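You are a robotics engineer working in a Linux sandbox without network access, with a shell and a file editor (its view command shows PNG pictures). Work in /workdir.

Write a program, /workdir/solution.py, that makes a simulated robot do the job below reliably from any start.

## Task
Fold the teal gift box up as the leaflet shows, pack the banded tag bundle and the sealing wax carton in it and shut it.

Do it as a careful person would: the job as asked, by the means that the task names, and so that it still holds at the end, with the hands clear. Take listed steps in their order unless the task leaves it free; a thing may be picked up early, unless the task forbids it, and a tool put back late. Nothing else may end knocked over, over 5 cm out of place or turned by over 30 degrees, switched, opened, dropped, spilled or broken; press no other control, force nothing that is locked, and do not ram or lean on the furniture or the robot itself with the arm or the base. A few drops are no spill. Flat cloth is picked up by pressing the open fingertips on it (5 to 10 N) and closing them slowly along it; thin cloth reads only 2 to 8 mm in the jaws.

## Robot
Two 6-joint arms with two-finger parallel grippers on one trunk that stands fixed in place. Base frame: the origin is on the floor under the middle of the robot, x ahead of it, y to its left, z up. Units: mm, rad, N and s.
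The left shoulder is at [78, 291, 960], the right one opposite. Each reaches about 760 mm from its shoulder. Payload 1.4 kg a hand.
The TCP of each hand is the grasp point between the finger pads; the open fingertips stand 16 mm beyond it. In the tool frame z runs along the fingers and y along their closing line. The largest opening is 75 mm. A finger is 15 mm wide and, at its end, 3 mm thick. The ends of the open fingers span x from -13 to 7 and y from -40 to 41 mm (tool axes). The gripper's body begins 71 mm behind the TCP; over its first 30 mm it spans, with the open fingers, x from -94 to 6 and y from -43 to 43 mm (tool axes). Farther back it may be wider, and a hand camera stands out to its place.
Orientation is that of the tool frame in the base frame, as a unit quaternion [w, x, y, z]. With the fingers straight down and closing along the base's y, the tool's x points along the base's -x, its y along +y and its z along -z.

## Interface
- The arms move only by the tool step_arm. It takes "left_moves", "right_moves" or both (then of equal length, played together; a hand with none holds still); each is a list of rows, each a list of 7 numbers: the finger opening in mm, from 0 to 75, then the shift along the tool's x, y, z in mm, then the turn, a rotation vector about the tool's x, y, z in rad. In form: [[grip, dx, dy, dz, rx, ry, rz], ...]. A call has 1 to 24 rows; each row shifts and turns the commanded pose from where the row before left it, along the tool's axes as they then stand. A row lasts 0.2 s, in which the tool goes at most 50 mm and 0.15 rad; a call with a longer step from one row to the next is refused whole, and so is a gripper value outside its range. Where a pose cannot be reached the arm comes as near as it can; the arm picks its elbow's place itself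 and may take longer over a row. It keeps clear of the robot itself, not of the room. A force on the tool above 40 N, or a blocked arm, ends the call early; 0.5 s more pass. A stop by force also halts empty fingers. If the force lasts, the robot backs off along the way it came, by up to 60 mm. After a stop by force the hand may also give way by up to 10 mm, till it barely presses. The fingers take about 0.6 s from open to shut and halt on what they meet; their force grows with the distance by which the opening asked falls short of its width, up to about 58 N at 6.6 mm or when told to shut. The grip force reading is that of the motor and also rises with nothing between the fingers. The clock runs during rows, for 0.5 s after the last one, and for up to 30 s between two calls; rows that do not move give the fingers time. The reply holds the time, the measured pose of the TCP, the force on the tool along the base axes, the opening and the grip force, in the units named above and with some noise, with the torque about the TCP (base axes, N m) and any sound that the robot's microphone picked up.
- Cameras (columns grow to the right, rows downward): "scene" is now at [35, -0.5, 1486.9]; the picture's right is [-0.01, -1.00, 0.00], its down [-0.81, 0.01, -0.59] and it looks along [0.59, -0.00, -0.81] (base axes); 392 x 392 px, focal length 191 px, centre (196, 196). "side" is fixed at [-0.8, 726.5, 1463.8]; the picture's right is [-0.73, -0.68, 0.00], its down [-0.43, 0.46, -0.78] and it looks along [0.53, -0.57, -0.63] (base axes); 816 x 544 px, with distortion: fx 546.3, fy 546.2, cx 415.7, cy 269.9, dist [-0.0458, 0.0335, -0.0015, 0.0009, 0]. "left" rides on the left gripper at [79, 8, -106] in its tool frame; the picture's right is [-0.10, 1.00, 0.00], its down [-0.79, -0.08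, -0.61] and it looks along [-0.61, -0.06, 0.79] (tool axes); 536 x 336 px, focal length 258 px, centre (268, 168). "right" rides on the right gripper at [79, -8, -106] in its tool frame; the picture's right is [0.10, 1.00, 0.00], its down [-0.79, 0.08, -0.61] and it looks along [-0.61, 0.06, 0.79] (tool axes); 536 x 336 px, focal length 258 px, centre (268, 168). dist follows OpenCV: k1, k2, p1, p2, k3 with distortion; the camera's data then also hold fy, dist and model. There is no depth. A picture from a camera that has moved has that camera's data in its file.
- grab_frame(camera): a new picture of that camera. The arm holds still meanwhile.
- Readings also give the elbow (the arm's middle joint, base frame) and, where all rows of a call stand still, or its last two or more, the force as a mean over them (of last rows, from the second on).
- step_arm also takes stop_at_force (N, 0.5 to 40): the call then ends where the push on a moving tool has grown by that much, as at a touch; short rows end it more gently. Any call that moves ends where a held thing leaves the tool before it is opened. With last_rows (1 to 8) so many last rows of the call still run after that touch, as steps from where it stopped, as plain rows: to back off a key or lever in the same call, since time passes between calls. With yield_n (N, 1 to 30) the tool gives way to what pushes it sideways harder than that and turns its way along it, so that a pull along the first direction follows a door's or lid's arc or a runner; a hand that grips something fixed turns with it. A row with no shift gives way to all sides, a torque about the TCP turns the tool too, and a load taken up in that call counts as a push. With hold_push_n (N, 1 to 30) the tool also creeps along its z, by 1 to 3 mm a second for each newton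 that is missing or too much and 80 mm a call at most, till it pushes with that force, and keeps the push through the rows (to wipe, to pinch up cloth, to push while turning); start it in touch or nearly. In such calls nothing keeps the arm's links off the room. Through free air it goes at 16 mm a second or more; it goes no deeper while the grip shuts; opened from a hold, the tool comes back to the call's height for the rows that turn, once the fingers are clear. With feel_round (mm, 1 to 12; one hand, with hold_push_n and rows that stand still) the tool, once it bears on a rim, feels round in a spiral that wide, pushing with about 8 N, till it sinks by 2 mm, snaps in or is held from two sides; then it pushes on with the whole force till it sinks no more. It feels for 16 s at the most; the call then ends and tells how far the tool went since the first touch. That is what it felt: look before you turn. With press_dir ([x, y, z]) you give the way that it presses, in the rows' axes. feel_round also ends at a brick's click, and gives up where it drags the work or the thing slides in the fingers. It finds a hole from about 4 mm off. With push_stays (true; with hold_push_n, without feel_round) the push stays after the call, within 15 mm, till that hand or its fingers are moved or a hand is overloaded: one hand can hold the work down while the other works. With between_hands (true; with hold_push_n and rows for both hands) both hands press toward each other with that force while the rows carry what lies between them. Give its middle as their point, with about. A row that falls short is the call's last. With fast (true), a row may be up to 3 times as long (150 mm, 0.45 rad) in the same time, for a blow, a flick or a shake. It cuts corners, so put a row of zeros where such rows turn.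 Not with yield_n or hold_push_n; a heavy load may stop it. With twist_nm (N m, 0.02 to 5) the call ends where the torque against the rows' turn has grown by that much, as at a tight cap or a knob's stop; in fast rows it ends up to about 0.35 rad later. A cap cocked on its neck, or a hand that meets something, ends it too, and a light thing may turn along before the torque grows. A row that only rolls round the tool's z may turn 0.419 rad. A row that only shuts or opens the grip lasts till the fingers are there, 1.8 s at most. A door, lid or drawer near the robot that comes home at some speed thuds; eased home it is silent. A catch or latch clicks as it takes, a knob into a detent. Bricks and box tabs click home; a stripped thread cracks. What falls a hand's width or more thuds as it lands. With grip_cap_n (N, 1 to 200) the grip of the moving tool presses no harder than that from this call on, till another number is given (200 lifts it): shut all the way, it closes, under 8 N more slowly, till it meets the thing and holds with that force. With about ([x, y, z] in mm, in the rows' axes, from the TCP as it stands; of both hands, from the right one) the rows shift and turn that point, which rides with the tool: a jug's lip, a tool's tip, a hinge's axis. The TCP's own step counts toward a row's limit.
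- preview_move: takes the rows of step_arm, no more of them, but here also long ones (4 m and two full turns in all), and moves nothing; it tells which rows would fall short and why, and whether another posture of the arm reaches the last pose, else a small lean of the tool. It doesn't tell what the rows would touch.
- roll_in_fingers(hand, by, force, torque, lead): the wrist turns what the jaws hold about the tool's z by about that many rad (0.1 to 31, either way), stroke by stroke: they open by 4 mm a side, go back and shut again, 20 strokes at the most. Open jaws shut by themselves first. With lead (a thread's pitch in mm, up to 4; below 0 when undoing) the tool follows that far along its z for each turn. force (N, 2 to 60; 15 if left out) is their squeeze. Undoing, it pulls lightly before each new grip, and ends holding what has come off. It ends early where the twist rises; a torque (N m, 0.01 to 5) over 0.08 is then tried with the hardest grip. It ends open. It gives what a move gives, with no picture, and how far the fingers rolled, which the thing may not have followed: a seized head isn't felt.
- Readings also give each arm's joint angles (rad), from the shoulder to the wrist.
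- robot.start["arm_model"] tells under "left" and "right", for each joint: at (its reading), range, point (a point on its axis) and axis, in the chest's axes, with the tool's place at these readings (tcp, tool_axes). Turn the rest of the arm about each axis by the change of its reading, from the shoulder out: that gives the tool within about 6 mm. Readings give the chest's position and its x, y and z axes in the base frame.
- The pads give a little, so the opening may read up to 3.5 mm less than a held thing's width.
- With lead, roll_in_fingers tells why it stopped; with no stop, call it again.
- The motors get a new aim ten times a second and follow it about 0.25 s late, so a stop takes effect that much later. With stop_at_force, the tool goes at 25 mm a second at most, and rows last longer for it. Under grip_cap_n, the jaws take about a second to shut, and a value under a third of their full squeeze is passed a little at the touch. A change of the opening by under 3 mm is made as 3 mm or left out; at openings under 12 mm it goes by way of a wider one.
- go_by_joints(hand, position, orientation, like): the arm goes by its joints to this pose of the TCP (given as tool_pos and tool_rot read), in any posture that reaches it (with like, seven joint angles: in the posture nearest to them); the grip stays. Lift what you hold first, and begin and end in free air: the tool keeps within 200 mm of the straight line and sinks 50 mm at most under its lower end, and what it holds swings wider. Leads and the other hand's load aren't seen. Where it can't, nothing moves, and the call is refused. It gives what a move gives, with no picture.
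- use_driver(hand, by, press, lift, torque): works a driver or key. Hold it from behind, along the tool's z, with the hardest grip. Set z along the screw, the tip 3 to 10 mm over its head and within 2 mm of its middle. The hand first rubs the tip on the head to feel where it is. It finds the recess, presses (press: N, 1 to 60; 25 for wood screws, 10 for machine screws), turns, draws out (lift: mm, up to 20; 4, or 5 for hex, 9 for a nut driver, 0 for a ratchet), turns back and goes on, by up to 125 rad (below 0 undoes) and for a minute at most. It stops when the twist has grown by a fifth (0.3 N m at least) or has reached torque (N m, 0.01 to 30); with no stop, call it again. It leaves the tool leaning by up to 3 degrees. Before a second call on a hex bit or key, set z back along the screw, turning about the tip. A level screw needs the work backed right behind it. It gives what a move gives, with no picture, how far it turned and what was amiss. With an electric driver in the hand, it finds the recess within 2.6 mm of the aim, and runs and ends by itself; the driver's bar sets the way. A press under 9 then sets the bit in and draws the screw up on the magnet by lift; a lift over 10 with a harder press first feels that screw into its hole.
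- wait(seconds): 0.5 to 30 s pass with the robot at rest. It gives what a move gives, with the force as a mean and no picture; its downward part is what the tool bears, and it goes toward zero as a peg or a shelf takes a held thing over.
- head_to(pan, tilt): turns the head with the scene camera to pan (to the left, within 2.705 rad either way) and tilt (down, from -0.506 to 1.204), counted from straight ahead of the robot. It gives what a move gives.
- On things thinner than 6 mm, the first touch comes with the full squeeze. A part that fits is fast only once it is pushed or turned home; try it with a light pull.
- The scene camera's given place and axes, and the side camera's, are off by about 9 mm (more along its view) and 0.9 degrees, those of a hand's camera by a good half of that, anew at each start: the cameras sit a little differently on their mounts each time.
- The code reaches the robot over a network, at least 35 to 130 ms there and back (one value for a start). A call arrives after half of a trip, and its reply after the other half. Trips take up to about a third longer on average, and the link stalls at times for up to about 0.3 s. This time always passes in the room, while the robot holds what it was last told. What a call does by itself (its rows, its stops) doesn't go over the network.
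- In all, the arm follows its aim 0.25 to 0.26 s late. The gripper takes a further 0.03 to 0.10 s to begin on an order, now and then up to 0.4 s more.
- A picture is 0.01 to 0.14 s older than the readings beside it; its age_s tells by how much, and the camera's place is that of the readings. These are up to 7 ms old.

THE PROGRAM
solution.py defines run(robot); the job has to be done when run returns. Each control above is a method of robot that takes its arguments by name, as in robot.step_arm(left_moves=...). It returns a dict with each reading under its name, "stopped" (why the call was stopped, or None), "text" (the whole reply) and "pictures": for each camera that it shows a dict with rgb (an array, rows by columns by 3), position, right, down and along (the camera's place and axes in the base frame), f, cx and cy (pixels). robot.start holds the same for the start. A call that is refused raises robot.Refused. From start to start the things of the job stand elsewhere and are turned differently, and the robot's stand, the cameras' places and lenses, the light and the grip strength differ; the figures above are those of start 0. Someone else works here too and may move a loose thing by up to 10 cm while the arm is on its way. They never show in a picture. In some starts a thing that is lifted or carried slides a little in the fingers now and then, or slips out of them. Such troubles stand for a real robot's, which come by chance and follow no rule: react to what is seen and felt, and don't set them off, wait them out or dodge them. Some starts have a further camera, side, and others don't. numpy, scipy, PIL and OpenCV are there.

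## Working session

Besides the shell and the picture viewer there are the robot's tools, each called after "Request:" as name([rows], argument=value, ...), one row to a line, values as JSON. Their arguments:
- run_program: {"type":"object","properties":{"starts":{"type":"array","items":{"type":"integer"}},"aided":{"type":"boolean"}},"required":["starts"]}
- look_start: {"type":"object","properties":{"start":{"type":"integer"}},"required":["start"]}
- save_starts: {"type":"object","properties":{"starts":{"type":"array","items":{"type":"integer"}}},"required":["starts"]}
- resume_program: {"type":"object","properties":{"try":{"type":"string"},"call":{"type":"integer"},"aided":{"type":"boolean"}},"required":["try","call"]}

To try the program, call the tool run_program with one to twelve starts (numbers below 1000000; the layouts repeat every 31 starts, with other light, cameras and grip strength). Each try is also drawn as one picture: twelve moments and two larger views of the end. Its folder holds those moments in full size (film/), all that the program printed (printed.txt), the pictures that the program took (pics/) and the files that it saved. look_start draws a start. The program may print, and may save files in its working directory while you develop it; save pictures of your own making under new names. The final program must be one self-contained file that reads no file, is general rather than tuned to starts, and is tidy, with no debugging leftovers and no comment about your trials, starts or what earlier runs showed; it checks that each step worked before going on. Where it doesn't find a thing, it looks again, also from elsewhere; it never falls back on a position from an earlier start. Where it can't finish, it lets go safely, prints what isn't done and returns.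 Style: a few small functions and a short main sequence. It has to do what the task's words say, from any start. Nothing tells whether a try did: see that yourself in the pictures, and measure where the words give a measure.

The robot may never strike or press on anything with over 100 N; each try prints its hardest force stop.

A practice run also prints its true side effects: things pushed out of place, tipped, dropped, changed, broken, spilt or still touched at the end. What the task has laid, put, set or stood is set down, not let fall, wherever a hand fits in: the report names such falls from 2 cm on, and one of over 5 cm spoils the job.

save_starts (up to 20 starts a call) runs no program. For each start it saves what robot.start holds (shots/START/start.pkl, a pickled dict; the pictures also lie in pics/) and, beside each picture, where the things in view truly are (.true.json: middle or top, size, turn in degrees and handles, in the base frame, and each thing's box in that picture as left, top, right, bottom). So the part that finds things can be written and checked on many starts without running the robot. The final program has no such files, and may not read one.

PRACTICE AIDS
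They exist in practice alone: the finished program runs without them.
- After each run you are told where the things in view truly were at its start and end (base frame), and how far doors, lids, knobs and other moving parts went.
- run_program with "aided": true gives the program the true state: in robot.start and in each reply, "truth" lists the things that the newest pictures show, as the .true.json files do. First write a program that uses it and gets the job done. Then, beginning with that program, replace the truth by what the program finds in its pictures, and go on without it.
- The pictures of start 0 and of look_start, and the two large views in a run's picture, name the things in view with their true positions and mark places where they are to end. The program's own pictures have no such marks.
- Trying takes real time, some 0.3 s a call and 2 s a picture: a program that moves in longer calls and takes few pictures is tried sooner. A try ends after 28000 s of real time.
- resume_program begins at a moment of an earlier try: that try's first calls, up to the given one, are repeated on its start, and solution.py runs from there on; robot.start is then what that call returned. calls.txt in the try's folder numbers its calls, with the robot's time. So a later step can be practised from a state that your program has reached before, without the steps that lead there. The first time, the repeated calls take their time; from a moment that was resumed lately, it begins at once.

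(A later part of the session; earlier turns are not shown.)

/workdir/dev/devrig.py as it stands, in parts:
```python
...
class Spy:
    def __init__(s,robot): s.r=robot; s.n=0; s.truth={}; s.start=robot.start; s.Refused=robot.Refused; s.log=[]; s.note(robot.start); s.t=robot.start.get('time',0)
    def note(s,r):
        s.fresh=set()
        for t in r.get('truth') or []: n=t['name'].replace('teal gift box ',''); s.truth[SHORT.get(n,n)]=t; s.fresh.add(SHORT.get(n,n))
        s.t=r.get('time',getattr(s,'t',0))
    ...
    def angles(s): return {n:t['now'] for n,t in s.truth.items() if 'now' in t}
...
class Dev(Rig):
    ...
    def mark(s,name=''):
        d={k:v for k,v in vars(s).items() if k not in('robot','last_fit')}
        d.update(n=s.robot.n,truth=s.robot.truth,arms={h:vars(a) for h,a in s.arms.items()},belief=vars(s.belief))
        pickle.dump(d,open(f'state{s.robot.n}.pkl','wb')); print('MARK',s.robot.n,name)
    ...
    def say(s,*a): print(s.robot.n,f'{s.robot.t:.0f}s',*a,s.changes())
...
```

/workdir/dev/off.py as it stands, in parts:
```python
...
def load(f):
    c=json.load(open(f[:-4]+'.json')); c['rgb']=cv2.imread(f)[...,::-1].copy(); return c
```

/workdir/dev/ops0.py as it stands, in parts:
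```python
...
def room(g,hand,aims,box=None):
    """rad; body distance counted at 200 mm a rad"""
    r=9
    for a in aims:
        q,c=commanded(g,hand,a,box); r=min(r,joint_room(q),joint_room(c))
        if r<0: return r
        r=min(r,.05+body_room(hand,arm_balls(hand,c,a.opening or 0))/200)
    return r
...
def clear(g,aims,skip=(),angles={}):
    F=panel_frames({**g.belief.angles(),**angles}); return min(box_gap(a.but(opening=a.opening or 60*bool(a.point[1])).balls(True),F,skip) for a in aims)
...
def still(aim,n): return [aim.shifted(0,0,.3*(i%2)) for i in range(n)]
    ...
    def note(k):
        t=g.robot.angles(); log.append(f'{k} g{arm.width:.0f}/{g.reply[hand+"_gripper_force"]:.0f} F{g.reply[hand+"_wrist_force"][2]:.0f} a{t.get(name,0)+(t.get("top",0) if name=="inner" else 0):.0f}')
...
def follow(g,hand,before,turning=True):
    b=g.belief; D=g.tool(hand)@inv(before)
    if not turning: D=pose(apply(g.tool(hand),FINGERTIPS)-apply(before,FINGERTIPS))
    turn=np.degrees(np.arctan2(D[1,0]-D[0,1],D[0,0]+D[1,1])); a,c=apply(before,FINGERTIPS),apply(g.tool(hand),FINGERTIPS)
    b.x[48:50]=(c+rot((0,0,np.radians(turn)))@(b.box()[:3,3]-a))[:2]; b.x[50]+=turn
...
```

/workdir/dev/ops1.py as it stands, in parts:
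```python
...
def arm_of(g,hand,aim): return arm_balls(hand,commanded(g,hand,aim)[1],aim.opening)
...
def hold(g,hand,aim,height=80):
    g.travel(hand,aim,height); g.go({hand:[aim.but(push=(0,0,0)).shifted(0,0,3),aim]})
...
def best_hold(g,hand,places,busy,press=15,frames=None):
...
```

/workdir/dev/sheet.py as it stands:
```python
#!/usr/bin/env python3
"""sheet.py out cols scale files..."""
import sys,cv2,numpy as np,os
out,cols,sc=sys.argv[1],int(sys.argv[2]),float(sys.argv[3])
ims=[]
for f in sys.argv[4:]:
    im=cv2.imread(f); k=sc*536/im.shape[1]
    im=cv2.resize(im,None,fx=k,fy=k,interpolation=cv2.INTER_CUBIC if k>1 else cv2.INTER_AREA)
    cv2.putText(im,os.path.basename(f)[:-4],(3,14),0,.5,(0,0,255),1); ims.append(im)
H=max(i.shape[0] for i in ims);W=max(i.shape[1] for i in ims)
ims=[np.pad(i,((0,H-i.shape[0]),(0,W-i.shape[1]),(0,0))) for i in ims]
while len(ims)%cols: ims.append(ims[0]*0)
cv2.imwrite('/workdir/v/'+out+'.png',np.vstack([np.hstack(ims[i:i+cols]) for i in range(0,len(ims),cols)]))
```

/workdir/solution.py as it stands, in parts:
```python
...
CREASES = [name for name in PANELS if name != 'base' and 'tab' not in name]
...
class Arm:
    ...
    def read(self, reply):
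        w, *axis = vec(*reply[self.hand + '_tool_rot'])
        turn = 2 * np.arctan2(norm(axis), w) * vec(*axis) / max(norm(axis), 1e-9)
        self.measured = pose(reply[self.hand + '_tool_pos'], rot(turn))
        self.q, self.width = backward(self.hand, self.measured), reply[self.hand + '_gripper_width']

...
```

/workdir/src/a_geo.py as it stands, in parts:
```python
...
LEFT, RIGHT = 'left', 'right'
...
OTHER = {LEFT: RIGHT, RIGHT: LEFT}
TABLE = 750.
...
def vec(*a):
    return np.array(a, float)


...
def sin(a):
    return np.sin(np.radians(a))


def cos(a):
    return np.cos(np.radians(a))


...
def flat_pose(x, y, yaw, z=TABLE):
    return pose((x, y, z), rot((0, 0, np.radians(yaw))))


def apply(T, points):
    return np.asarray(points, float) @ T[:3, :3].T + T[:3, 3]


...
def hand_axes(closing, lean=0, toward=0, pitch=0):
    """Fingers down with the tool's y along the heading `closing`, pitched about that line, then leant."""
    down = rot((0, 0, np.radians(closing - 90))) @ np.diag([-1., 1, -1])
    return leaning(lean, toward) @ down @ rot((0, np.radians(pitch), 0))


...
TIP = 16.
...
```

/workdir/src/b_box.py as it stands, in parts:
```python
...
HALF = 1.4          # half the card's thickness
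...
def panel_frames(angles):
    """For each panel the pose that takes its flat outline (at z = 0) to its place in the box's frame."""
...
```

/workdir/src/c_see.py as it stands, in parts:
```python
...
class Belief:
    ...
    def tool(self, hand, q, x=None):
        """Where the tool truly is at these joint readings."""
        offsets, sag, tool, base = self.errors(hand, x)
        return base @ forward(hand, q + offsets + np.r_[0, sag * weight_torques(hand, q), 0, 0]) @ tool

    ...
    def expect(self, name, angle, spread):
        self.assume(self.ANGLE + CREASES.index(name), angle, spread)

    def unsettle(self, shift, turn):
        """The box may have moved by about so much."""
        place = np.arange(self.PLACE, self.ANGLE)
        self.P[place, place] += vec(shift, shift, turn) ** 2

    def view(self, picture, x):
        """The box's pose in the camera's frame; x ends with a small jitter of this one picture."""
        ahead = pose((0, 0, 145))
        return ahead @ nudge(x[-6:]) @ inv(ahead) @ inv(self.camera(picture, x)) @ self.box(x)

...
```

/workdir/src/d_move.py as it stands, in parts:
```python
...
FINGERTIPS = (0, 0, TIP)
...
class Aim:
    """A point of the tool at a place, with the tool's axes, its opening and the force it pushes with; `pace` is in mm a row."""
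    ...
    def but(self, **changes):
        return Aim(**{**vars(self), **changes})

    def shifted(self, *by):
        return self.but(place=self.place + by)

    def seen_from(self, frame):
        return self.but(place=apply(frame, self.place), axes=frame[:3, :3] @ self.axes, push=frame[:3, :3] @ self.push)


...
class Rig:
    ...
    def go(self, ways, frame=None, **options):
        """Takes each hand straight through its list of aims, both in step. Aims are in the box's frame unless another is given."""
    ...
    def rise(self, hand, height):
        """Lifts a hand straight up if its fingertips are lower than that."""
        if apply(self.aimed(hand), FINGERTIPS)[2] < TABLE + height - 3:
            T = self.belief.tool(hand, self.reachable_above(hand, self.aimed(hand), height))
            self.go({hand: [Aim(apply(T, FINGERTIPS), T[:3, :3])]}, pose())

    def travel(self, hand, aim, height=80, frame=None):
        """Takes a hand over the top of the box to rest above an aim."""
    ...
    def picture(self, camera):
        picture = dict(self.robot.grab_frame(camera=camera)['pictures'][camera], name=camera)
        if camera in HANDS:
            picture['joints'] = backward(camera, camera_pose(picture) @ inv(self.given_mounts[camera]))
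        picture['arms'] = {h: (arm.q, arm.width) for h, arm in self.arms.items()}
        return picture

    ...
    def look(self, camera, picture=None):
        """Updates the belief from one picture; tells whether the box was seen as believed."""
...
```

```bash
cd /workdir; ls runs/025_start12 runs/025_start12/pics runs/025_start12/film; cat runs/025_start12/calls.txt | sed -n 165,195p | cut -c1-150
```

```text
runs/025_start12:
calls.txt
film
film.png
fit127.png
fit129.png
fit131.png
fit136.png
fit141.png
fit146.png
fit151.png
fit156.png
fit163.png
fit169.png
fit175.png
fit193.png
log.pkl
look127.pkl
look129.pkl
look131.pkl
look136.pkl
look141.pkl
look146.pkl
look151.pkl
look156.pkl
look163.pkl
look169.pkl
look175.pkl
look193.pkl
pics
printed.txt
solution.py
state163.pkl
state169.pkl
state177.pkl
state193.pkl

runs/025_start12/film:
00_257s.png
01_272s.png
02_287s.png
03_304s.png
04_320s.png
05_339s.png
06_358s.png
07_380s.png
08_381s.png
09_404s.png
10_404s.png
11_404s.png

runs/025_start12/pics:
155_right.json
155_right.png
159_right.json
159_right.png
161_right.json
161_right.png
163_right.json
163_right.png
169_left.json
169_left.png
175_left.json
175_left.png
181_left.json
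181_left.png
187_left.json
187_left.png
193_left.json
193_left.png
201_left.json
201_left.png
207_left.json
207_left.png
214_right.json
214_right.png
215_scene.json
215_scene.png
218_right.json
218_right.png
220_right.json
220_right.png
222_right.json
222_right.png
224_right.json
224_right.png
226_right.json
226_right.png
233_scene.json
233_scene.png
165 363.6 s step_arm
166 366.0 s step_arm
167 368.3 s step_arm
168 369.7 s step_arm
169 369.8 s grab_frame
170 372.5 s step_arm
171 374.9 s step_arm
172 376.7 s step_arm
173 379.8 s step_arm
174 380.6 s step_arm
175 380.8 s grab_frame
176 381.0 s grab_frame
177 382.9 s step_arm
178 386.3 s step_arm
179 386.4 s grab_frame
180 388.0 s step_arm
181 388.1 s grab_frame
182 389.9 s step_arm
183 390.1 s grab_frame
184 393.1 s step_arm
185 393.2 s grab_frame
186 395.0 s step_arm
187 395.1 s grab_frame
188 396.5 s step_arm
189 397.9 s step_arm
190 400.1 s step_arm
191 400.9 s step_arm
192 404.2 s step_arm
193 404.3 s grab_frame
```

View /workdir/runs/025_start12/film.png

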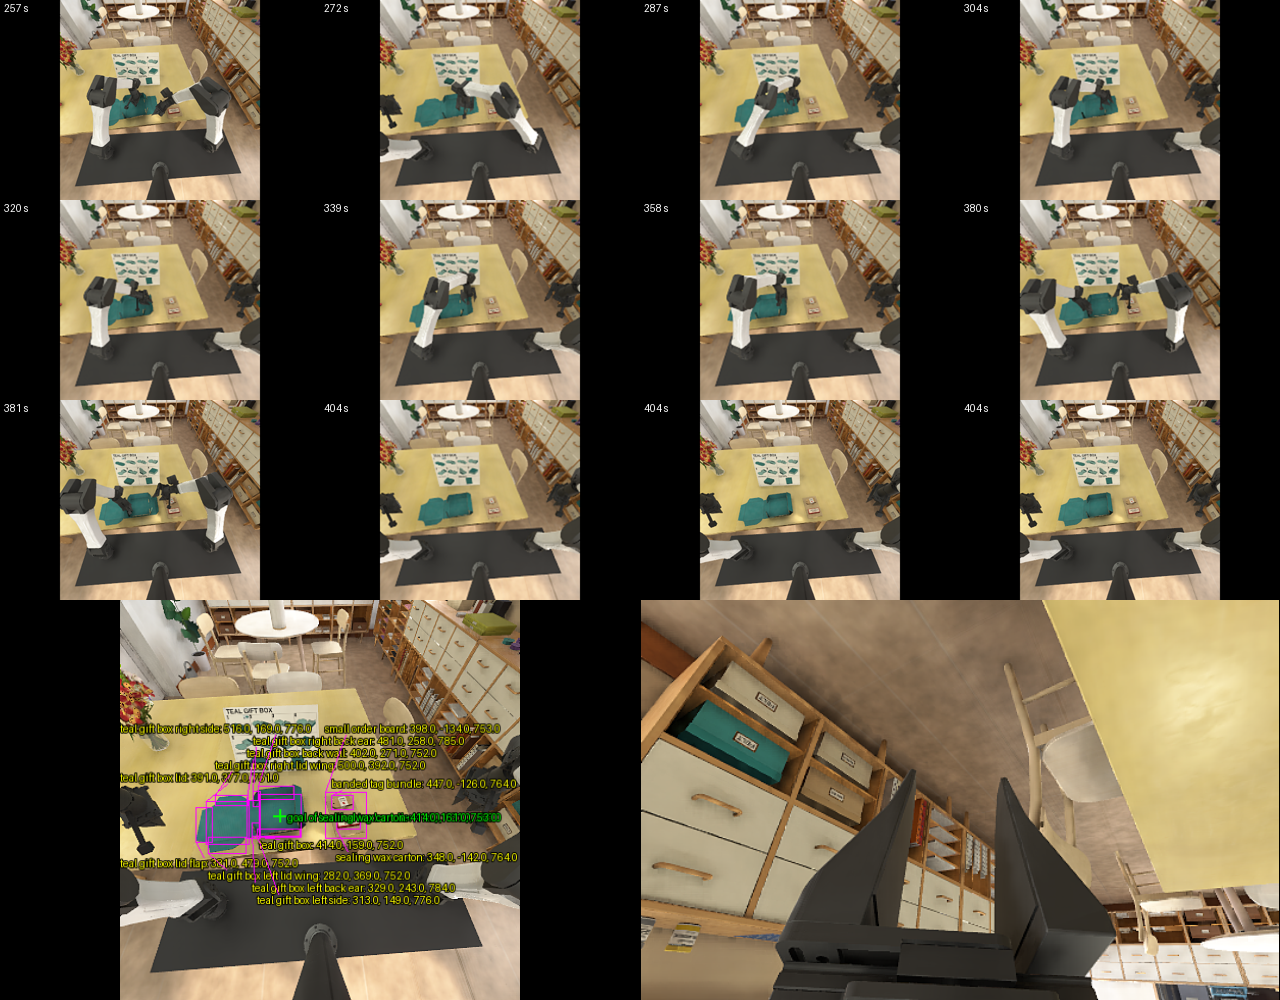

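```bash
cd /workdir; R=runs/025_start12/pics; python3 dev/sheet.py roll 3 1 $R/207_left.png $R/214_right.png $R/218_right.png $R/220_right.png $R/222_right.png $R/224_right.png $R/226_right.png runs/025_start12/fit175.png runs/025_start12/fit163.png
```

```text
(no output)
```

View /workdir/v/roll.png

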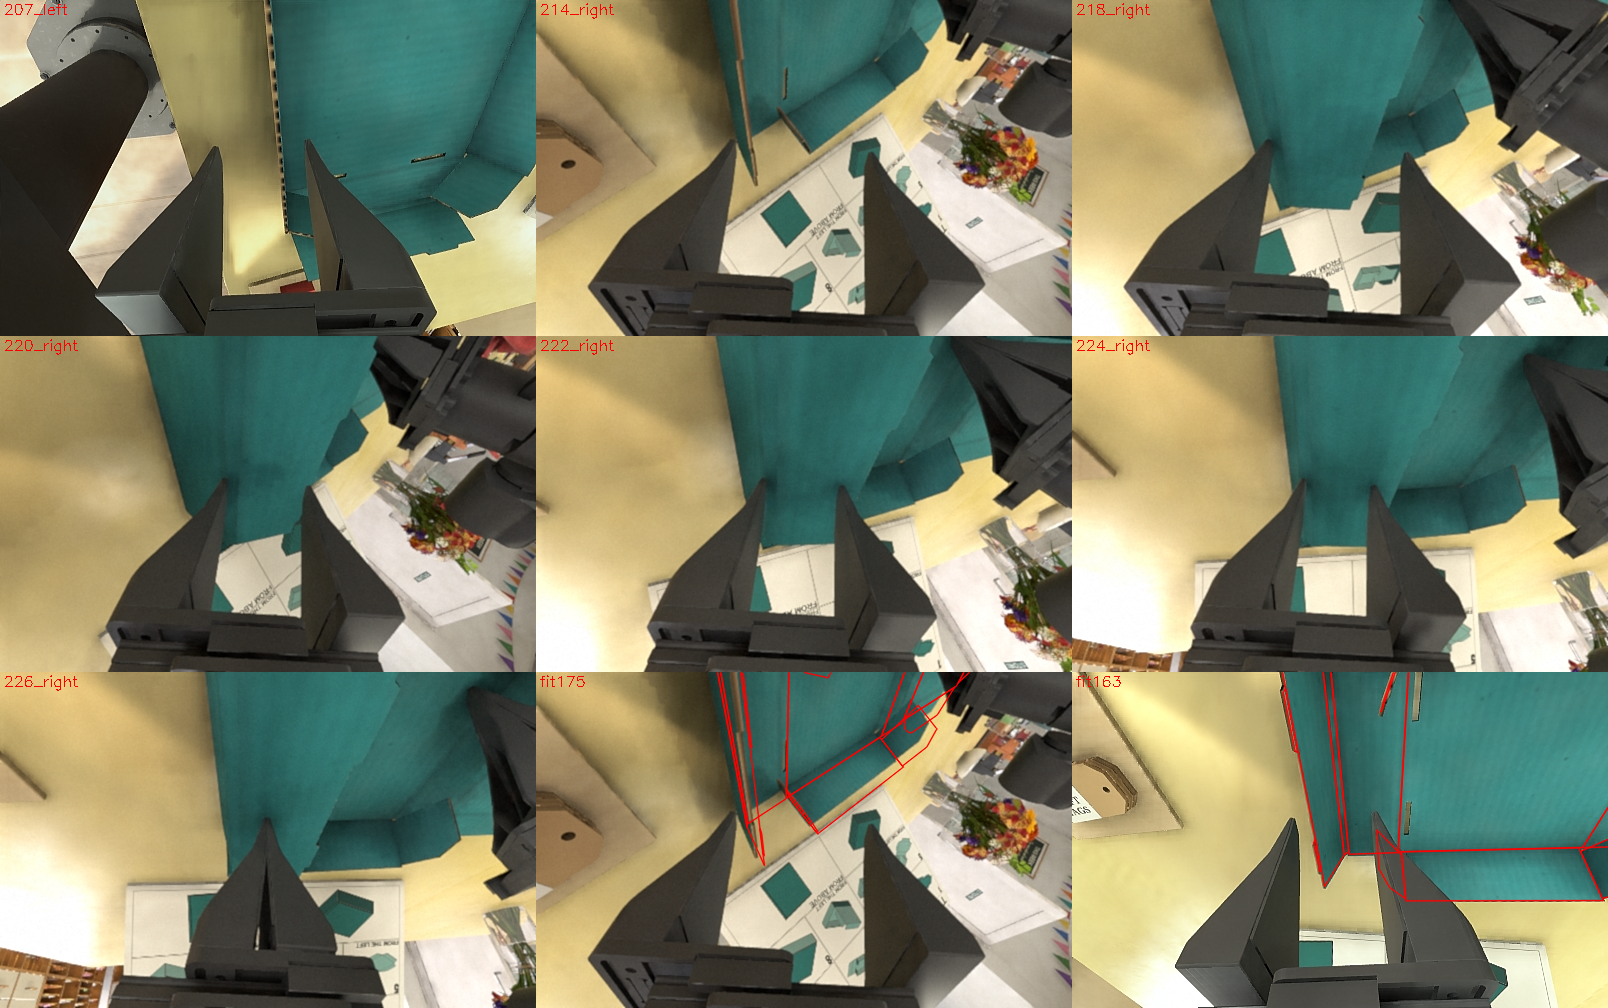

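```bash
cd /workdir; cat runs/024_start12/printed.txt | tail -25
cat > dev/ops2.py <<'E'

def tuck_aims(ang,along,pitch,flip,lever=33):
    """inner finger leads the inner wall round, outer finger backs the front wall"""
    F=flat_pose(along,0,90,0); s=-1 if flip else 1; dz=7.5*abs(sin(pitch)); f0,r0=ang['front'],ang['top']+ang['inner']
    def at(f,r,margin,push=0,lift=0,pace=8):
        share=np.interp(r,(r0,180),(ang['top']/r0,.5)); fr=panel_frames({'front':f,'top':r*share,'inner':r*(1-share)})
        p=apply(fr['inner'],(0,-144.3-lever,-HALF)); wall=apply(fr['front'],(0,-137.6,-HALF))
        w=min(75,p[1]-wall[1]+margin)
        return Aim((p[1],0,p[2]+dz+lift),hand_axes(180*flip,0,0,pitch*s),w,(0,s*w/2,TIP),(0,0,-push),pace).seen_from(F)
    first=at(f0,r0,14)
    return dict(above=first.shifted(0,0,30).but(pace=40),land=[first.shifted(0,0,8).but(pace=20)],
        level=[first,at(f0*.4+82*.6,r0*.6+100*.4,12,1.5),at(84,98,9,3)],
        down=[at(88,112,5,5),at(90,128,2,6),at(90,145,1,6),at(90,160,0,5),at(90,170,0,4)],
        shut=[at(90,180,0,3).but(opening=0)]*5,off=[at(90,180,20).but(point=vec(*FINGERTIPS)).shifted(0,-4,0)]*3+[at(90,180,20,lift=70,pace=30).but(point=vec(*FINGERTIPS)).shifted(0,-4,0)])
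def tuck(g,hand,holder=False):
    b=g.belief; other=OTHER[hand]; c=[]
    for along,pitch,flip in product((0,-12,12),range(-40,41,10),(0,1)):
        A=tuck_aims(b.angles(),along,pitch,flip); r=room(g,hand,[A['above']]+[A[k][-1] for k in('level','down','shut','off')])
        if r>.05:
            cl=clear(g,[A['down'][-1]],('base','front','top','inner'),{'near front ear':90,'far front ear':90,'near':85,'far':85})
            c.append((min(r,.15)-abs(pitch)*.003+min(cl,8)*.01-abs(along)*.0005,along,pitch,flip,round(r,2),round(cl)))
    print('tuck',max(c)[1:]); plan=max(c)[1:4]; A=tuck_aims(b.angles(),*plan)
    if holder:
        busy=np.vstack([arm_of(g,hand,A[k][-1]) for k in('level','down','shut')])
        hold(g,other,best_hold(g,other,[(u,v) for u in(-30,0,30) for v in(20,40,60)],busy,15))
    g.travel(hand,A['above'],115); g.go({hand:[A['above']]}); b.unsettle(2,1); g.look(hand)
    A=tuck_aims(b.angles(),*plan); g.go({hand:A['land']},tag='land',grip_cap_n=200); g.mark()
    for k in('level','down'): g.go({hand:A[k]},tag=k); g.picture(hand)
    g.go({hand:A['shut']},tag='shut',grip_cap_n=35); g.picture(hand)
    g.go({hand:A['off']},tag='off',grip_cap_n=200); g.picture(hand); g.say()
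E
cat > dev/x1.py <<'E'
STATE='/workdir/runs/025_start12/state193.pkl'
def main(g):
    tuck(g,LEFT); g.mark()
E
cat dev/b.sh dev/fake.py; dev/b.sh dev/ops0.py dev/ops1.py dev/ops2.py dev/x1.py; python3 dev/fake.py 12 | tail
```

```text
133 279s inner (0, 0, 1, 30, 52) w67 g65/14 F23 a0 | tilt g17/0 F4 a1 ffe=62 box[414 195 8]
138 294s inner (0, 0, 1, 30, 52) w67 g66/10 F23 a0 | tilt g35/0 F4 a5 top=4 far=71 ffe=55 box[413 210 7]
143 308s inner (0, 0, 1, 30, 52) w67 g66/12 F22 a5 | tilt g44/9 F7 a39 top=8 inner=2 box[411 220 7]
MARK 143 
roll (0, -30, 0, np.float64(0.15810072862721003), np.float64(21.636610445153735))
hold (0, 40) (0, 15, -50) r0.47 c35 G61
  149 look r 1/121 BAD d[0.0 0.0 0.0]
151 319s land r e[-12 -15 -9] g0 
152 321s under r e[-10 -26 -16] g0 
153 323s up r e[-4 13 16] g0 nfe=85 front=79 top=14 inner=5 far=66 ffe=85 box[413 244 12]
154 324s up ff[1.3 3.2 -4.7] r e[-3 1 3] g0 nfe=80 front=68 top=11 ffe=79
155 325s up ff[2.1 2.8 -5.5] r e[-7 -17 -26] g0 nfe=68 front=44 ffe=65
156 326s up ff[4.1 8.0 2.4] r e[4 11 5] g0 nfe=83 front=75 ffe=82
MARK 156 
158 328s open r e[-12 4 -2] g48 top=13
160 330s lean r e[-13 -2 -12] g48 nfe=93 front=90 ffe=93
162 333s level r e[-13 6 2] g48 near=66 nfe=142 front=106 top=26 inner=10 far=64 ffe=137
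164 335s down r e[-11 18 18] g33 near=60 nfe=152 front=111 top=40 far=60 ffe=151
166 338s shut r e[-6 37 32] g0 near=50 nfe=157 front=120 inner=4 far=49 ffe=157
168 339s off r e[-6 -6 -4] g40 near=60 nfe=97 front=88 top=30 far=57 ffe=98
173 347s nfe=90 front=75 ffe=89 box[411 257 11]
MARK 173 
real 456
#!/bin/bash
cd /workdir; cat src/[a-y]_*.py dev/devrig.py "$@" > solution.py; python3 -m py_compile solution.py && echo built
"""A kinematic stand-in for the robot: checks that a script runs and stays in reach."""
import sys,pickle,os
src=open('/workdir/solution.py').read(); exec(compile(src,'solution.py','exec'))
from scipy.spatial.transform import Rotation
class Fake:
    class Refused(Exception): pass
    def __init__(s,start):
        s.start=dict(pickle.load(open(f'/workdir/shots/{start}/start.pkl','rb')))
        import json,glob
        s.start['truth']=json.load(open(glob.glob(f'/workdir/shots/{start}/pics/*scene*true.json')[0]))['things']
        s.T={h:pose(s.start[h+'_tool_pos'],Rotation.from_quat(np.roll(s.start[h+'_tool_rot'],-1)).as_matrix()) for h in HANDS}; s.w={h:75 for h in HANDS}; s.t=0
    def reply(s):
        r={'stopped':None,'time':s.t}
        for h in HANDS: r.update({h+'_tool_pos':s.T[h][:3,3],h+'_tool_rot':np.roll(Rotation.from_matrix(s.T[h][:3,:3]).as_quat(),1),h+'_gripper_width':s.w[h],h+'_wrist_force':[0,0,0],h+'_gripper_force':0})
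        return r
    def step_arm(s,**kw):
        for h in HANDS:
            for row in kw.get(h+'_moves',[]):
                k=3 if kw.get('fast') else 1
                assert norm(row[1:4])<=50*k and norm(row[4:])<=.15*k and 0<=row[0]<=75,row
                s.T[h]=s.T[h]@nudge(vec(*row[1:])); s.w[h]=row[0]
        s.t+=.5+.2*max(len(kw.get(h+'_moves',[])) for h in HANDS)
        G=gap(*[arm_balls(h,backward(h,s.T[h]),s.w[h]) for h in HANDS])
        if G<45: print('   GAP',round(G))
        return s.reply()
    def wait(s,seconds): s.t+=seconds; return s.reply()
    def head_to(s,**k): return s.reply()
    def grab_frame(s,camera): return {'pictures':s.start['pictures']}
def nolook(s,camera,picture=None): return True
Dev.look=nolook
os.makedirs('/tmp/fake_start%s'%sys.argv[1],exist_ok=True); os.chdir('/tmp/fake_start%s'%sys.argv[1])
f=Fake(int(sys.argv[1])%31)
if STATE:
    d=pickle.load(open(STATE,'rb')); f.T={h:d['arms'][h]['command'] for h in HANDS}; f.start['truth']=[]
run(f)
built
tuck (-12, 0, 0, np.float64(0.19), 19)
real 1Traceback (most recent call last):
  File "/workdir/dev/fake.py", line 35, in <module>
    run(f)
    ~~~^^^
  File "solution.py", line 793, in run
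  File "solution.py", line 1057, in main
  File "solution.py", line 1050, in tuck
  File "solution.py", line 675, in travel
  File "solution.py", line 788, in play
  File "solution.py", line 577, in play
  File "solution.py", line 733, in call
  File "/workdir/dev/fake.py", line 20, in step_arm
    assert norm(row[1:4])<=50*k and norm(row[4:])<=.15*k and 0<=row[0]<=75,row
           ^^^^^^^^^^^^^^^^^^^^^^^^^^^^^^^^^^^^^^^^^^^^^^^^^^^^^^^^^^^^^^^
AssertionError: [-2.414391856467631, -14.9, -45.8, 9.5, 0.047, 0.069, 0.04]
```

```bash
cd /workdir; python3 - <<'E'
import pickle
exec(open('solution.py').read())
d=pickle.load(open('runs/025_start12/state193.pkl','rb'))
print({n:round(a) for n,a in zip(CREASES,d['belief']['x'][51:])}); print({n:t.get('now') for n,t in d['truth'].items()})
print(d['belief']['x'][48:51], np.round(d['belief']['x'][:48],3))
l=pickle.load(open('runs/025_start12/look193.pkl','rb')); print(l['fresh'])
E
```

```text
{'front': 0, 'top': 47, 'inner': 24, 'back': 0, 'lid': 0, 'flap': 0, 'far': 71, 'far front ear': 64, 'far back ear': 74, 'far wing': 1, 'near': 73, 'near front ear': 79, 'near back ear': 72, 'near wing': 0}
{'teal gift box': None, 'banded tag bundle': None, 'inside': None, 'sealing wax carton': None, 'near': 72.7, 'near front ear': 79.4, 'near back ear': 71.9, 'front': 68.4, 'back': -0.0, 'top': 51.3, 'inner': 26.0, 'near wing': 0.2, 'far': 70.9, 'lid': 0.0, 'far front ear': 81.1, 'far back ear': 73.5, 'flap': 0.0, 'far wing': 0.7, 'small order board': None, 'leaflet': None}
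[414.21583248 159.0337451    6.19422678] [-3.0000e-03  2.0000e-03  1.0000e-02 -1.0000e-03 -1.3000e-02 -4.2000e-02
  1.0000e-03  1.0000e-03 -1.0000e-03 -2.6300e-01  1.6770e+00 -6.2700e-01
  4.0000e-03 -1.2000e-02  5.0000e-03  4.8950e+00 -1.6010e+00 -2.1420e+00
  3.0000e-03 -1.5000e-02  0.0000e+00 -2.0000e-03  2.0000e-02  1.3000e-02
 -3.5000e-02 -2.5000e-02  1.0000e-02 -3.0000e-03 -2.0000e-03  6.0000e-03
 -5.4000e-01 -1.0560e+00 -1.3180e+00 -2.0000e-03 -1.4000e-02  6.0000e-03
 -4.8960e+00 -2.3780e+00 -3.2710e+00  1.0000e-03  1.2000e-02 -0.0000e+00
 -1.8270e+00  2.1434e+01 -1.4059e+01  8.0000e-03  1.0000e-02  1.2000e-02]
{'flap', 'far wing', 'lid', 'near front ear', 'small order board', 'far', 'sealing wax carton', 'teal gift box', 'near', 'near wing', 'far back ear', 'banded tag bundle', 'near back ear', 'back', 'inside'}
```

```bash
cd /workdir; python3 - <<'E'
s=open('dev/devrig.py').read()
s=s.replace("""    def note(s,r):
        s.fresh=set()
""","""    def note(s,r):
        if 'time' in r and 'left_tool_pos' in r or not hasattr(s,'fresh'): s.fresh=set()
""")
open('dev/devrig.py','w').write(s)
E
cat > dev/x1.py <<'E'
STATE='/workdir/runs/025_start12/state193.pkl'
def main(g):
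    for n,a in g.robot.angles().items(): g.belief.expect(n,a,.3)
    tuck(g,LEFT); g.mark()
E
dev/b.sh dev/ops0.py dev/ops1.py dev/ops2.py dev/x1.py; python3 dev/fake.py 12 | tail
```

```text
built
tuck (0, 0, 0, np.float64(0.27), 13)
196 4s land l e[-2 2 -6] g45 
MARK 196 
197 6s level l e[1 4 -6] g49 
199 8s down l e[-0 3 -13] g15 
201 9s shut l e[-2 3 -11] g0 
203 11s off l e[3 2 6] g30 
204 11s 
MARK 204 
real 0
```

Request:
resume_program(try="025_start12", call=193, aided=true)

```text
start 12: the program ran to its end; ended at 420 s after 12 calls; force stops 0; side effects: none; picture: runs/026_start12/film.png
truly, at the start (base frame, mm): teal gift box middle [427.0, 179.0, 751.0], turned 8.0 degrees; banded tag bundle middle [447.0, -126.0, 764.0], turned 102.0 degrees; teal gift box inside top [426.0, 181.0, 753.0], turned 8.0 degrees; sealing wax carton middle [348.0, -142.0, 764.0], turned 95.0 degrees; teal gift box left side middle [308.0, 161.0, 751.0], turned to 0.0 degrees (shut 90.0, open 0.0); teal gift box left front ear middle [325.0, 50.0, 751.0], turned to -0.0 degrees (shut 90.0, open 0.0); teal gift box left back ear middle [292.0, 272.0, 751.0], turned to 0.0 degrees (shut 90.0, open 0.0); teal gift box front wall middle [443.0, 68.0, 751.0], turned to -0.0 degrees (shut 90.0, open 0.0); teal gift box back wall middle [410.0, 290.0, 751.0], turned to 0.0 degrees (shut 90.0, open 0.0); teal gift box wall top middle [447.0, 39.0, 751.0], turned to -0.0 degrees (shut 90.0, open 0.0); teal gift box inner wall middle [452.0, 11.0, 751.0], turned to 0.0 degrees (shut 90.0, open 0.0); teal gift box left lid wing middle [286.0, 383.0, 751.0], turned to 0.0 degrees (shut 90.0, open 0.0); teal gift box right side middle [545.0, 196.0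, 751.0], turned to 0.0 degrees (shut 90.0, open 0.0); teal gift box lid middle [395.0, 396.0, 751.0], turned to 0.0 degrees (shut 90.0, open 0.0); teal gift box right front ear middle [561.0, 85.0, 751.0], turned to -0.0 degrees (shut 90.0, open 0.0); teal gift box right back ear middle [529.0, 307.0, 751.0], turned to 0.0 degrees (shut 90.0, open 0.0)
truly, at the end (base frame, mm): teal gift box middle [415.0, 183.0, 752.0], turned 8.0 degrees; banded tag bundle middle [447.0, -126.0, 764.0], turned 102.0 degrees; teal gift box inside top [415.0, 184.0, 753.0], turned 8.0 degrees; sealing wax carton middle [348.0, -142.0, 764.0], turned 95.0 degrees; teal gift box inner wall middle [430.0, 70.0, 826.0], turned to 18.0 degrees (shut 90.0, open 0.0); teal gift box wall top middle [430.0, 68.0, 798.0], turned to 19.5 degrees (shut 90.0, open 0.0); teal gift box front wall middle [428.0, 83.0, 773.0], turned to 57.0 degrees (shut 90.0, open 0.0); teal gift box left front ear middle [353.0, 85.0, 785.0], turned to 79.3 degrees (shut 90.0, open 0.0); teal gift box right front ear middle [502.0, 105.0, 785.0], turned to 79.6 degrees (shut 90.0, open 0.0); teal gift box left side middle [314.0, 169.0, 776.0], turned to 72.4 degrees (shut 90.0, open 0.0); teal gift box right side middle [517.0, 196.0, 776.0], turned to 70.2 degrees (shut 90.0, open 0.0); teal gift box left back ear middle [328.0, 264.0, 784.0], turned to 71.9 degrees (shut 90.0, open 0.0); teal gift box right back ear middle [479.0, 283.0, 785.0], turned to 73.4 degrees (shut 90.0, open 0.0); teal gift box back wall middle [400.0, 294.0, 751.0], turned to -0.0 degrees (shut 90.0, open 0.0); small order board middle [398.0, -134.0, 753.0], turned 99.0 degrees; teal gift box lid middle [386.0, 400.0, 751.0],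 turned to 0.0 degrees (shut 90.0, open 0.0)
truly, parts that move: teal gift box left side turns from 90 (shut) to 0 (open) degrees: 0 at the start, 0 to 78.1 on the way, 72.4 at the end; teal gift box left front ear turns from 90 (shut) to 0 (open) degrees: -0 at the start, -0 to 138.9 on the way, 79.3 at the end; teal gift box left back ear turns from 90 (shut) to 0 (open) degrees: 0 at the start, 0 to 73 on the way, 71.9 at the end; teal gift box front wall turns from 90 (shut) to 0 (open) degrees: -0 at the start, -0.2 to 100.4 on the way, 57 at the end; teal gift box back wall turns from 90 (shut) to 0 (open) degrees: 0 at the start, 0 to 0.2 on the way, -0 at the end; teal gift box wall top turns from 90 (shut) to 0 (open) degrees: -0 at the start, -0 to 85.7 on the way, 19.5 at the end; teal gift box inner wall turns from 90 (shut) to 0 (open) degrees: 0 at the start, -0.1 to 46.1 on the way, 18 at the end; teal gift box left lid wing turns from 90 (shut) to 0 (open) degrees: 0 at the start, 0 to 0.2 on the way, 0.2 at the end
tuck (0, 0, 0, np.float64(0.27), 13)
197 410s land l e[1 3 -2] g37 front=52 top=47 inner=24
MARK 197 
198 412s level l e[1 -6 -7] g50 front=49 top=57 ffe=80
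   !200 stopp: stopped in row 8 (left hand): the held thing left the tool; the commanded pose is now the measu
200 416s down l e[4 9 -0] g16 front=58 top=33 inner=17 box[413 194 7]
202 418s shut l e[6 14 9] g4 nfe=86 front=81 top=5 inner=8 ffe=86 box[415 184 8]
204 420s off l e[2 3 -3] g29 nfe=79 front=57 top=20 inner=18 ffe=80
205 420s 
MARK 205 
real 65
```

```bash
cd /workdir; python3 - <<'E'
s=open('src/c_see.py').read()
s=s.replace('''    def view(self, picture, x):''','''    def learn(self, measure, value, spread):
        """Takes in that measure(x) is about `value`."""
        now = measure(self.x)
        H = np.array([(measure(self.x + 1e-4 * unit) - now) / 1e-4 for unit in np.eye(len(self.x))])
        gain = self.P @ H / (H @ self.P @ H + spread ** 2)
        self.x, self.P = self.x + gain * (value - now), self.P - np.outer(gain, H @ self.P)

    def view(self, picture, x):''')
open('src/c_see.py','w').write(s)
E
cat > dev/ops2.py <<'E'

def tip_corners(w): return np.array([(x,s*(w/2+t),TIP) for x in(-8,7) for s in(-1,1) for t in(0,3)])
def touched(g,hand,height=0):
    b=g.belief; arm=g.arms[hand]; low=lambda x: apply(b.tool(hand,arm.q,x),tip_corners(arm.width))[:,2].min()-TABLE
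    was=low(b.x); b.learn(low,height,1); print(f'   touch {was:.1f} -> {low(b.x):.1f}')
RP=dict(r=32,lever=33,k=1.)
def roll_aims(f0,r0,along,pitch,flip):
    F=flat_pose(along,0,90,0); s=-1 if flip else 1; dz=7.5*abs(sin(pitch)); r=RP['r']; K=RP['k']
    def at(v,z,lean,w,push=(0,0),pace=12,order=None):
        return Aim((v,0,z),hand_axes(180*flip,lean,0,pitch*s),w if order is None else order,(0,-s*w/2,TIP),(push[0]*K,0,push[1]*K),pace).seen_from(F)
    def arc(a,r,rest,off=0):
        f=(6.4*max(min(a-rest,.6*a),0)+2.5*max(a-70,0))/r; d=HALF+off
        return at(-86.6-r*cos(a)-d*sin(a),max(HALF+r*sin(a)-d*cos(a),2)+dz,50,75,(f*sin(a),f*cos(a)))
    def rolled(psi,push):
        fr=panel_frames({'front':90,'top':(psi-90)*.55,'inner':(psi-90)*.45}); p=apply(fr['inner'],(0,-144.3-RP['lever'],-HALF)); z=min(r,p[2])
        return at(-88,z+dz,np.degrees(np.arctan2(p[2]-z,p[1]+88)),np.hypot(p[1]+88,p[2]-z),push,8)
    top=arc(94,r,50)
    return dict(above=at(-165,60,50,75,pace=40),land=[at(-160,12+dz,50,75,pace=25),at(-160,2+dz,50,75,(0,-5),5)],
        first=[at(-142,2+dz,50,75,(1,-1))]+[arc(a,52,0) for a in(15,35,55,75,95)]+still(arc(95,52,0),8)+[arc(60,52,60),arc(45,50,60,12)],
        up=[arc(f0,r,f0,10).but(pace=25)]+[arc(a,r,f0) for a in np.linspace(f0,94,4)],
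        over=[top.but(opening=58,point=vec(0,-s*29,TIP))]*2,
        level=[rolled(165,(7.5,-1.5)),rolled(180,(6,-3.5)),rolled(200,(4,-5.5))],
        down=[rolled(215,(3,-6.5)),rolled(235,(4,-7)),rolled(252,(6,-6))],
        shut=[rolled(270,(5,-4)).but(opening=0)]*5,
        off=[at(-98,20+dz,0,30)]*3+[at(-98,80,0,30,pace=30)])
def roll(g,hand=RIGHT,stop=None):
    b=g.belief; other=OTHER[hand]; c=[]; ang=b.angles(); f0=ang['front']; r0=ang['top']+ang['inner']
    for along,pitch,flip in product((0,-12,12),range(-40,41,10),(0,1)):
        A=roll_aims(50,r0,along,pitch,flip); r=room(g,hand,[A['above']]+[A[k][-1] for k in('land','up','over','down','shut','off')])
        if r>.05:
            cl=clear(g,[A['down'][-1]],('base','front','top','inner'),{'near front ear':90,'far front ear':90,'near':85,'far':85})
            c.append((min(r,.15)-abs(pitch)*.003+min(cl,8)*.01-abs(along)*.0005,along,pitch,flip,round(r,2),round(cl)))
    print('roll',max(c)[1:]); plan=max(c)[1:4]; A=roll_aims(50,r0,*plan)
    busy=np.vstack([arm_of(g,hand,A[k][-1]) for k in('up','level','down','shut')])
    h=best_hold(g,other,[(u,v) for u in(-30,0,30) for v in(20,40,60)],busy,22)
    hold(g,other,h); g.travel(hand,A['above']); g.go({hand:[A['above']]}); b.unsettle(2,1); g.look(hand)
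    g.go({hand:A['land']},tag='land',grip_cap_n=200); touched(g,hand); g.mark()
    def both(aims,tag,**kw):
        before=g.tool(other); g.go({hand:aims,other:[h.but(push=h.push-a.push*(1,1,0)*.8) for a in aims]},tag=tag,**kw); follow(g,other,before,False)
    if f0<25: both(A['first'],'first'); g.picture(hand)
    for k in('up','over','level','down'): both(A[k],k); g.picture(hand)
    both(A['shut'],'shut',grip_cap_n=35); g.picture(hand)
    g.go({hand:A['off']},tag='off',grip_cap_n=200); g.rise(other,80); g.picture(hand); g.picture(other); g.say()
E
cat > dev/x1.py <<'E'
STATE='/workdir/runs/025_start12/state193.pkl'
def main(g):
    for n,a in {**g.robot.angles(),'front':53,'top':47,'inner':24}.items(): g.belief.expect(n,a,.3)
    roll(g); g.mark()
E
dev/b.sh dev/ops0.py dev/ops1.py dev/ops2.py dev/x1.py; python3 dev/fake.py 12 | tail -20
```

```text
built
roll (0, -20, 0, np.float64(0.16), 22)
hold (0, 40) (0, 30, -50) r0.38 c22 G60
198 9s land r e[-25 -18 -34] g75 
   touch -32.7 -> -7.5
MARK 198 
   GAP 21
199 11s up r e[-16 43 25] g75 l e[-50 2 -40] g0 
   GAP 31
201 12s over r e[-16 37 28] g58 l e[-44 7 -42] g0 
203 16s level r e[-18 9 -20] g41 l e[-54 38 -55] g0 
205 20s down r e[-13 28 -22] g20 l e[-52 30 -53] g0 
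207 21s shut r e[-6 26 -7] g0 l e[-54 35 -55] g0 
209 23s off r e[2 -4 3] g30 
212 24s 
MARK 212 
real 2
```

Request:
resume_program(try="025_start12", call=193, aided=true)

```text
start 12: the program ran to its end; ended at 432 s after 20 calls; force stops 0; side effects: none; picture: runs/027_start12/film.png
truly, at the start (base frame, mm): teal gift box middle [427.0, 179.0, 751.0], turned 8.0 degrees; banded tag bundle middle [447.0, -126.0, 764.0], turned 102.0 degrees; teal gift box inside top [426.0, 181.0, 753.0], turned 8.0 degrees; sealing wax carton middle [348.0, -142.0, 764.0], turned 95.0 degrees; teal gift box left side middle [308.0, 161.0, 751.0], turned to 0.0 degrees (shut 90.0, open 0.0); teal gift box left front ear middle [325.0, 50.0, 751.0], turned to -0.0 degrees (shut 90.0, open 0.0); teal gift box left back ear middle [292.0, 272.0, 751.0], turned to 0.0 degrees (shut 90.0, open 0.0); teal gift box front wall middle [443.0, 68.0, 751.0], turned to -0.0 degrees (shut 90.0, open 0.0); teal gift box back wall middle [410.0, 290.0, 751.0], turned to 0.0 degrees (shut 90.0, open 0.0); teal gift box wall top middle [447.0, 39.0, 751.0], turned to -0.0 degrees (shut 90.0, open 0.0); teal gift box inner wall middle [452.0, 11.0, 751.0], turned to 0.0 degrees (shut 90.0, open 0.0); teal gift box left lid wing middle [286.0, 383.0, 751.0], turned to 0.0 degrees (shut 90.0, open 0.0); teal gift box right side middle [545.0, 196.0, 751.0], turned to 0.0 degrees (shut 90.0, open 0.0); teal gift box lid middle [395.0, 396.0, 751.0], turned to 0.0 degrees (shut 90.0, open 0.0); teal gift box right front ear middle [561.0, 85.0, 751.0], turned to -0.0 degrees (shut 90.0, open 0.0); teal gift box right back ear middle [529.0, 307.0, 751.0], turned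 to 0.0 degrees (shut 90.0, open 0.0)
truly, at the end (base frame, mm): teal gift box middle [412.0, 159.0, 752.0], turned 6.0 degrees; banded tag bundle middle [447.0, -126.0, 764.0], turned 102.0 degrees; teal gift box inside top [412.0, 161.0, 753.0], turned 6.0 degrees; sealing wax carton middle [348.0, -142.0, 764.0], turned 95.0 degrees; teal gift box inner wall middle [422.0, 64.0, 821.0], turned to 24.7 degrees (shut 90.0, open 0.0); teal gift box wall top middle [424.0, 47.0, 798.0], turned to 47.6 degrees (shut 90.0, open 0.0); teal gift box front wall middle [423.0, 60.0, 773.0], turned to 58.1 degrees (shut 90.0, open 0.0); teal gift box left front ear middle [349.0, 64.0, 784.0], turned to 81.1 degrees (shut 90.0, open 0.0); teal gift box right front ear middle [495.0, 80.0, 785.0], turned to 81.4 degrees (shut 90.0, open 0.0); teal gift box left back ear middle [329.0, 243.0, 783.0], turned to 71.9 degrees (shut 90.0, open 0.0); teal gift box right back ear middle [478.0, 258.0, 784.0], turned to 73.5 degrees (shut 90.0, open 0.0); teal gift box back wall middle [401.0, 271.0, 752.0], turned to 0.0 degrees (shut 90.0, open 0.0); teal gift box left side middle [312.0, 149.0, 776.0], turned to 74.0 degrees (shut 90.0, open 0.0); teal gift box right side middle [514.0, 170.0, 776.0], turned to 72.3 degrees (shut 90.0, open 0.0); teal gift box lid middle [390.0, 377.0, 751.0], turned to -0.0 degrees (shut 90.0, open 0.0); teal gift box left lid wing middle [281.0, 369.0, 752.0], turned to 0.2 degrees (shut 90.0, open 0.0)
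truly, parts that move: teal gift box left side turns from 90 (shut) to 0 (open) degrees: 0 at the start, 0 to 74.4 on the way, 74 at the end; teal gift box left front ear turns from 90 (shut) to 0 (open) degrees: -0 at the start, -0 to 139.1 on the way, 81.1 at the end; teal gift box left back ear turns from 90 (shut) to 0 (open) degrees: 0 at the start, 0 to 71.9 on the way, 71.9 at the end; teal gift box front wall turns from 90 (shut) to 0 (open) degrees: -0 at the start, -0 to 100.5 on the way, 58.1 at the end; teal gift box back wall turns from 90 (shut) to 0 (open) degrees: 0 at the start, 0 to 0 on the way, 0 at the end; teal gift box wall top turns from 90 (shut) to 0 (open) degrees: -0 at the start, -0 to 47.8 on the way, 47.6 at the end; teal gift box inner wall turns from 90 (shut) to 0 (open) degrees: 0 at the start, 0 to 26.1 on the way, 24.7 at the end; teal gift box left lid wing turns from 90 (shut) to 0 (open) degrees: 0 at the start, 0 to 0.2 on the way, 0.2 at the end
roll (0, -20, 0, np.float64(0.16), 22)
hold (0, 40) (0, 30, -50) r0.38 c22 G60
  198 look r 30/128 BAD d[0.0 0.0 0.0]
199 415s land r e[-16 -18 -11] g75 front=57 top=48
   touch -10.1 -> -2.6
MARK 199 
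200 417s up r e[-9 2 0] g75 l e[-7 4 -3] g0 nfe=121 front=97 top=37 inner=21
202 418s over r e[-9 7 3] g58 l e[-7 8 -3] g0 near=69 nfe=128 front=100 ffe=130
204 423s level r e[-7 7 11] g41 l e[-6 10 -4] g0 near=72 nfe=132 top=42 inner=26 ffe=133
206 427s down r e[-5 25 34] g19 l e[-7 8 -4] g0 near=73 nfe=137 top=45 far=73 ffe=138
208 428s shut r e[-2 33 38] g0 l e[-7 8 -4] g0 nfe=139 top=48 far=74
210 430s off r e[-4 -2 -2] g30 nfe=81 front=58 far=72 ffe=82
213 432s 
MARK 213 
real 145
```

```bash
cd /workdir; R=runs/027_start12/pics; ls $R; python3 dev/sheet.py roll 3 1 $R/*.png runs/027_start12/fit198.png
```

```text
235_scene.json
235_scene.png
240_right.json
240_right.png
243_right.json
243_right.png
245_right.json
245_right.png
247_right.json
247_right.png
250_right.json
250_right.png
252_right.json
252_right.png
255_right.json
255_right.png
256_left.json
256_left.png
```

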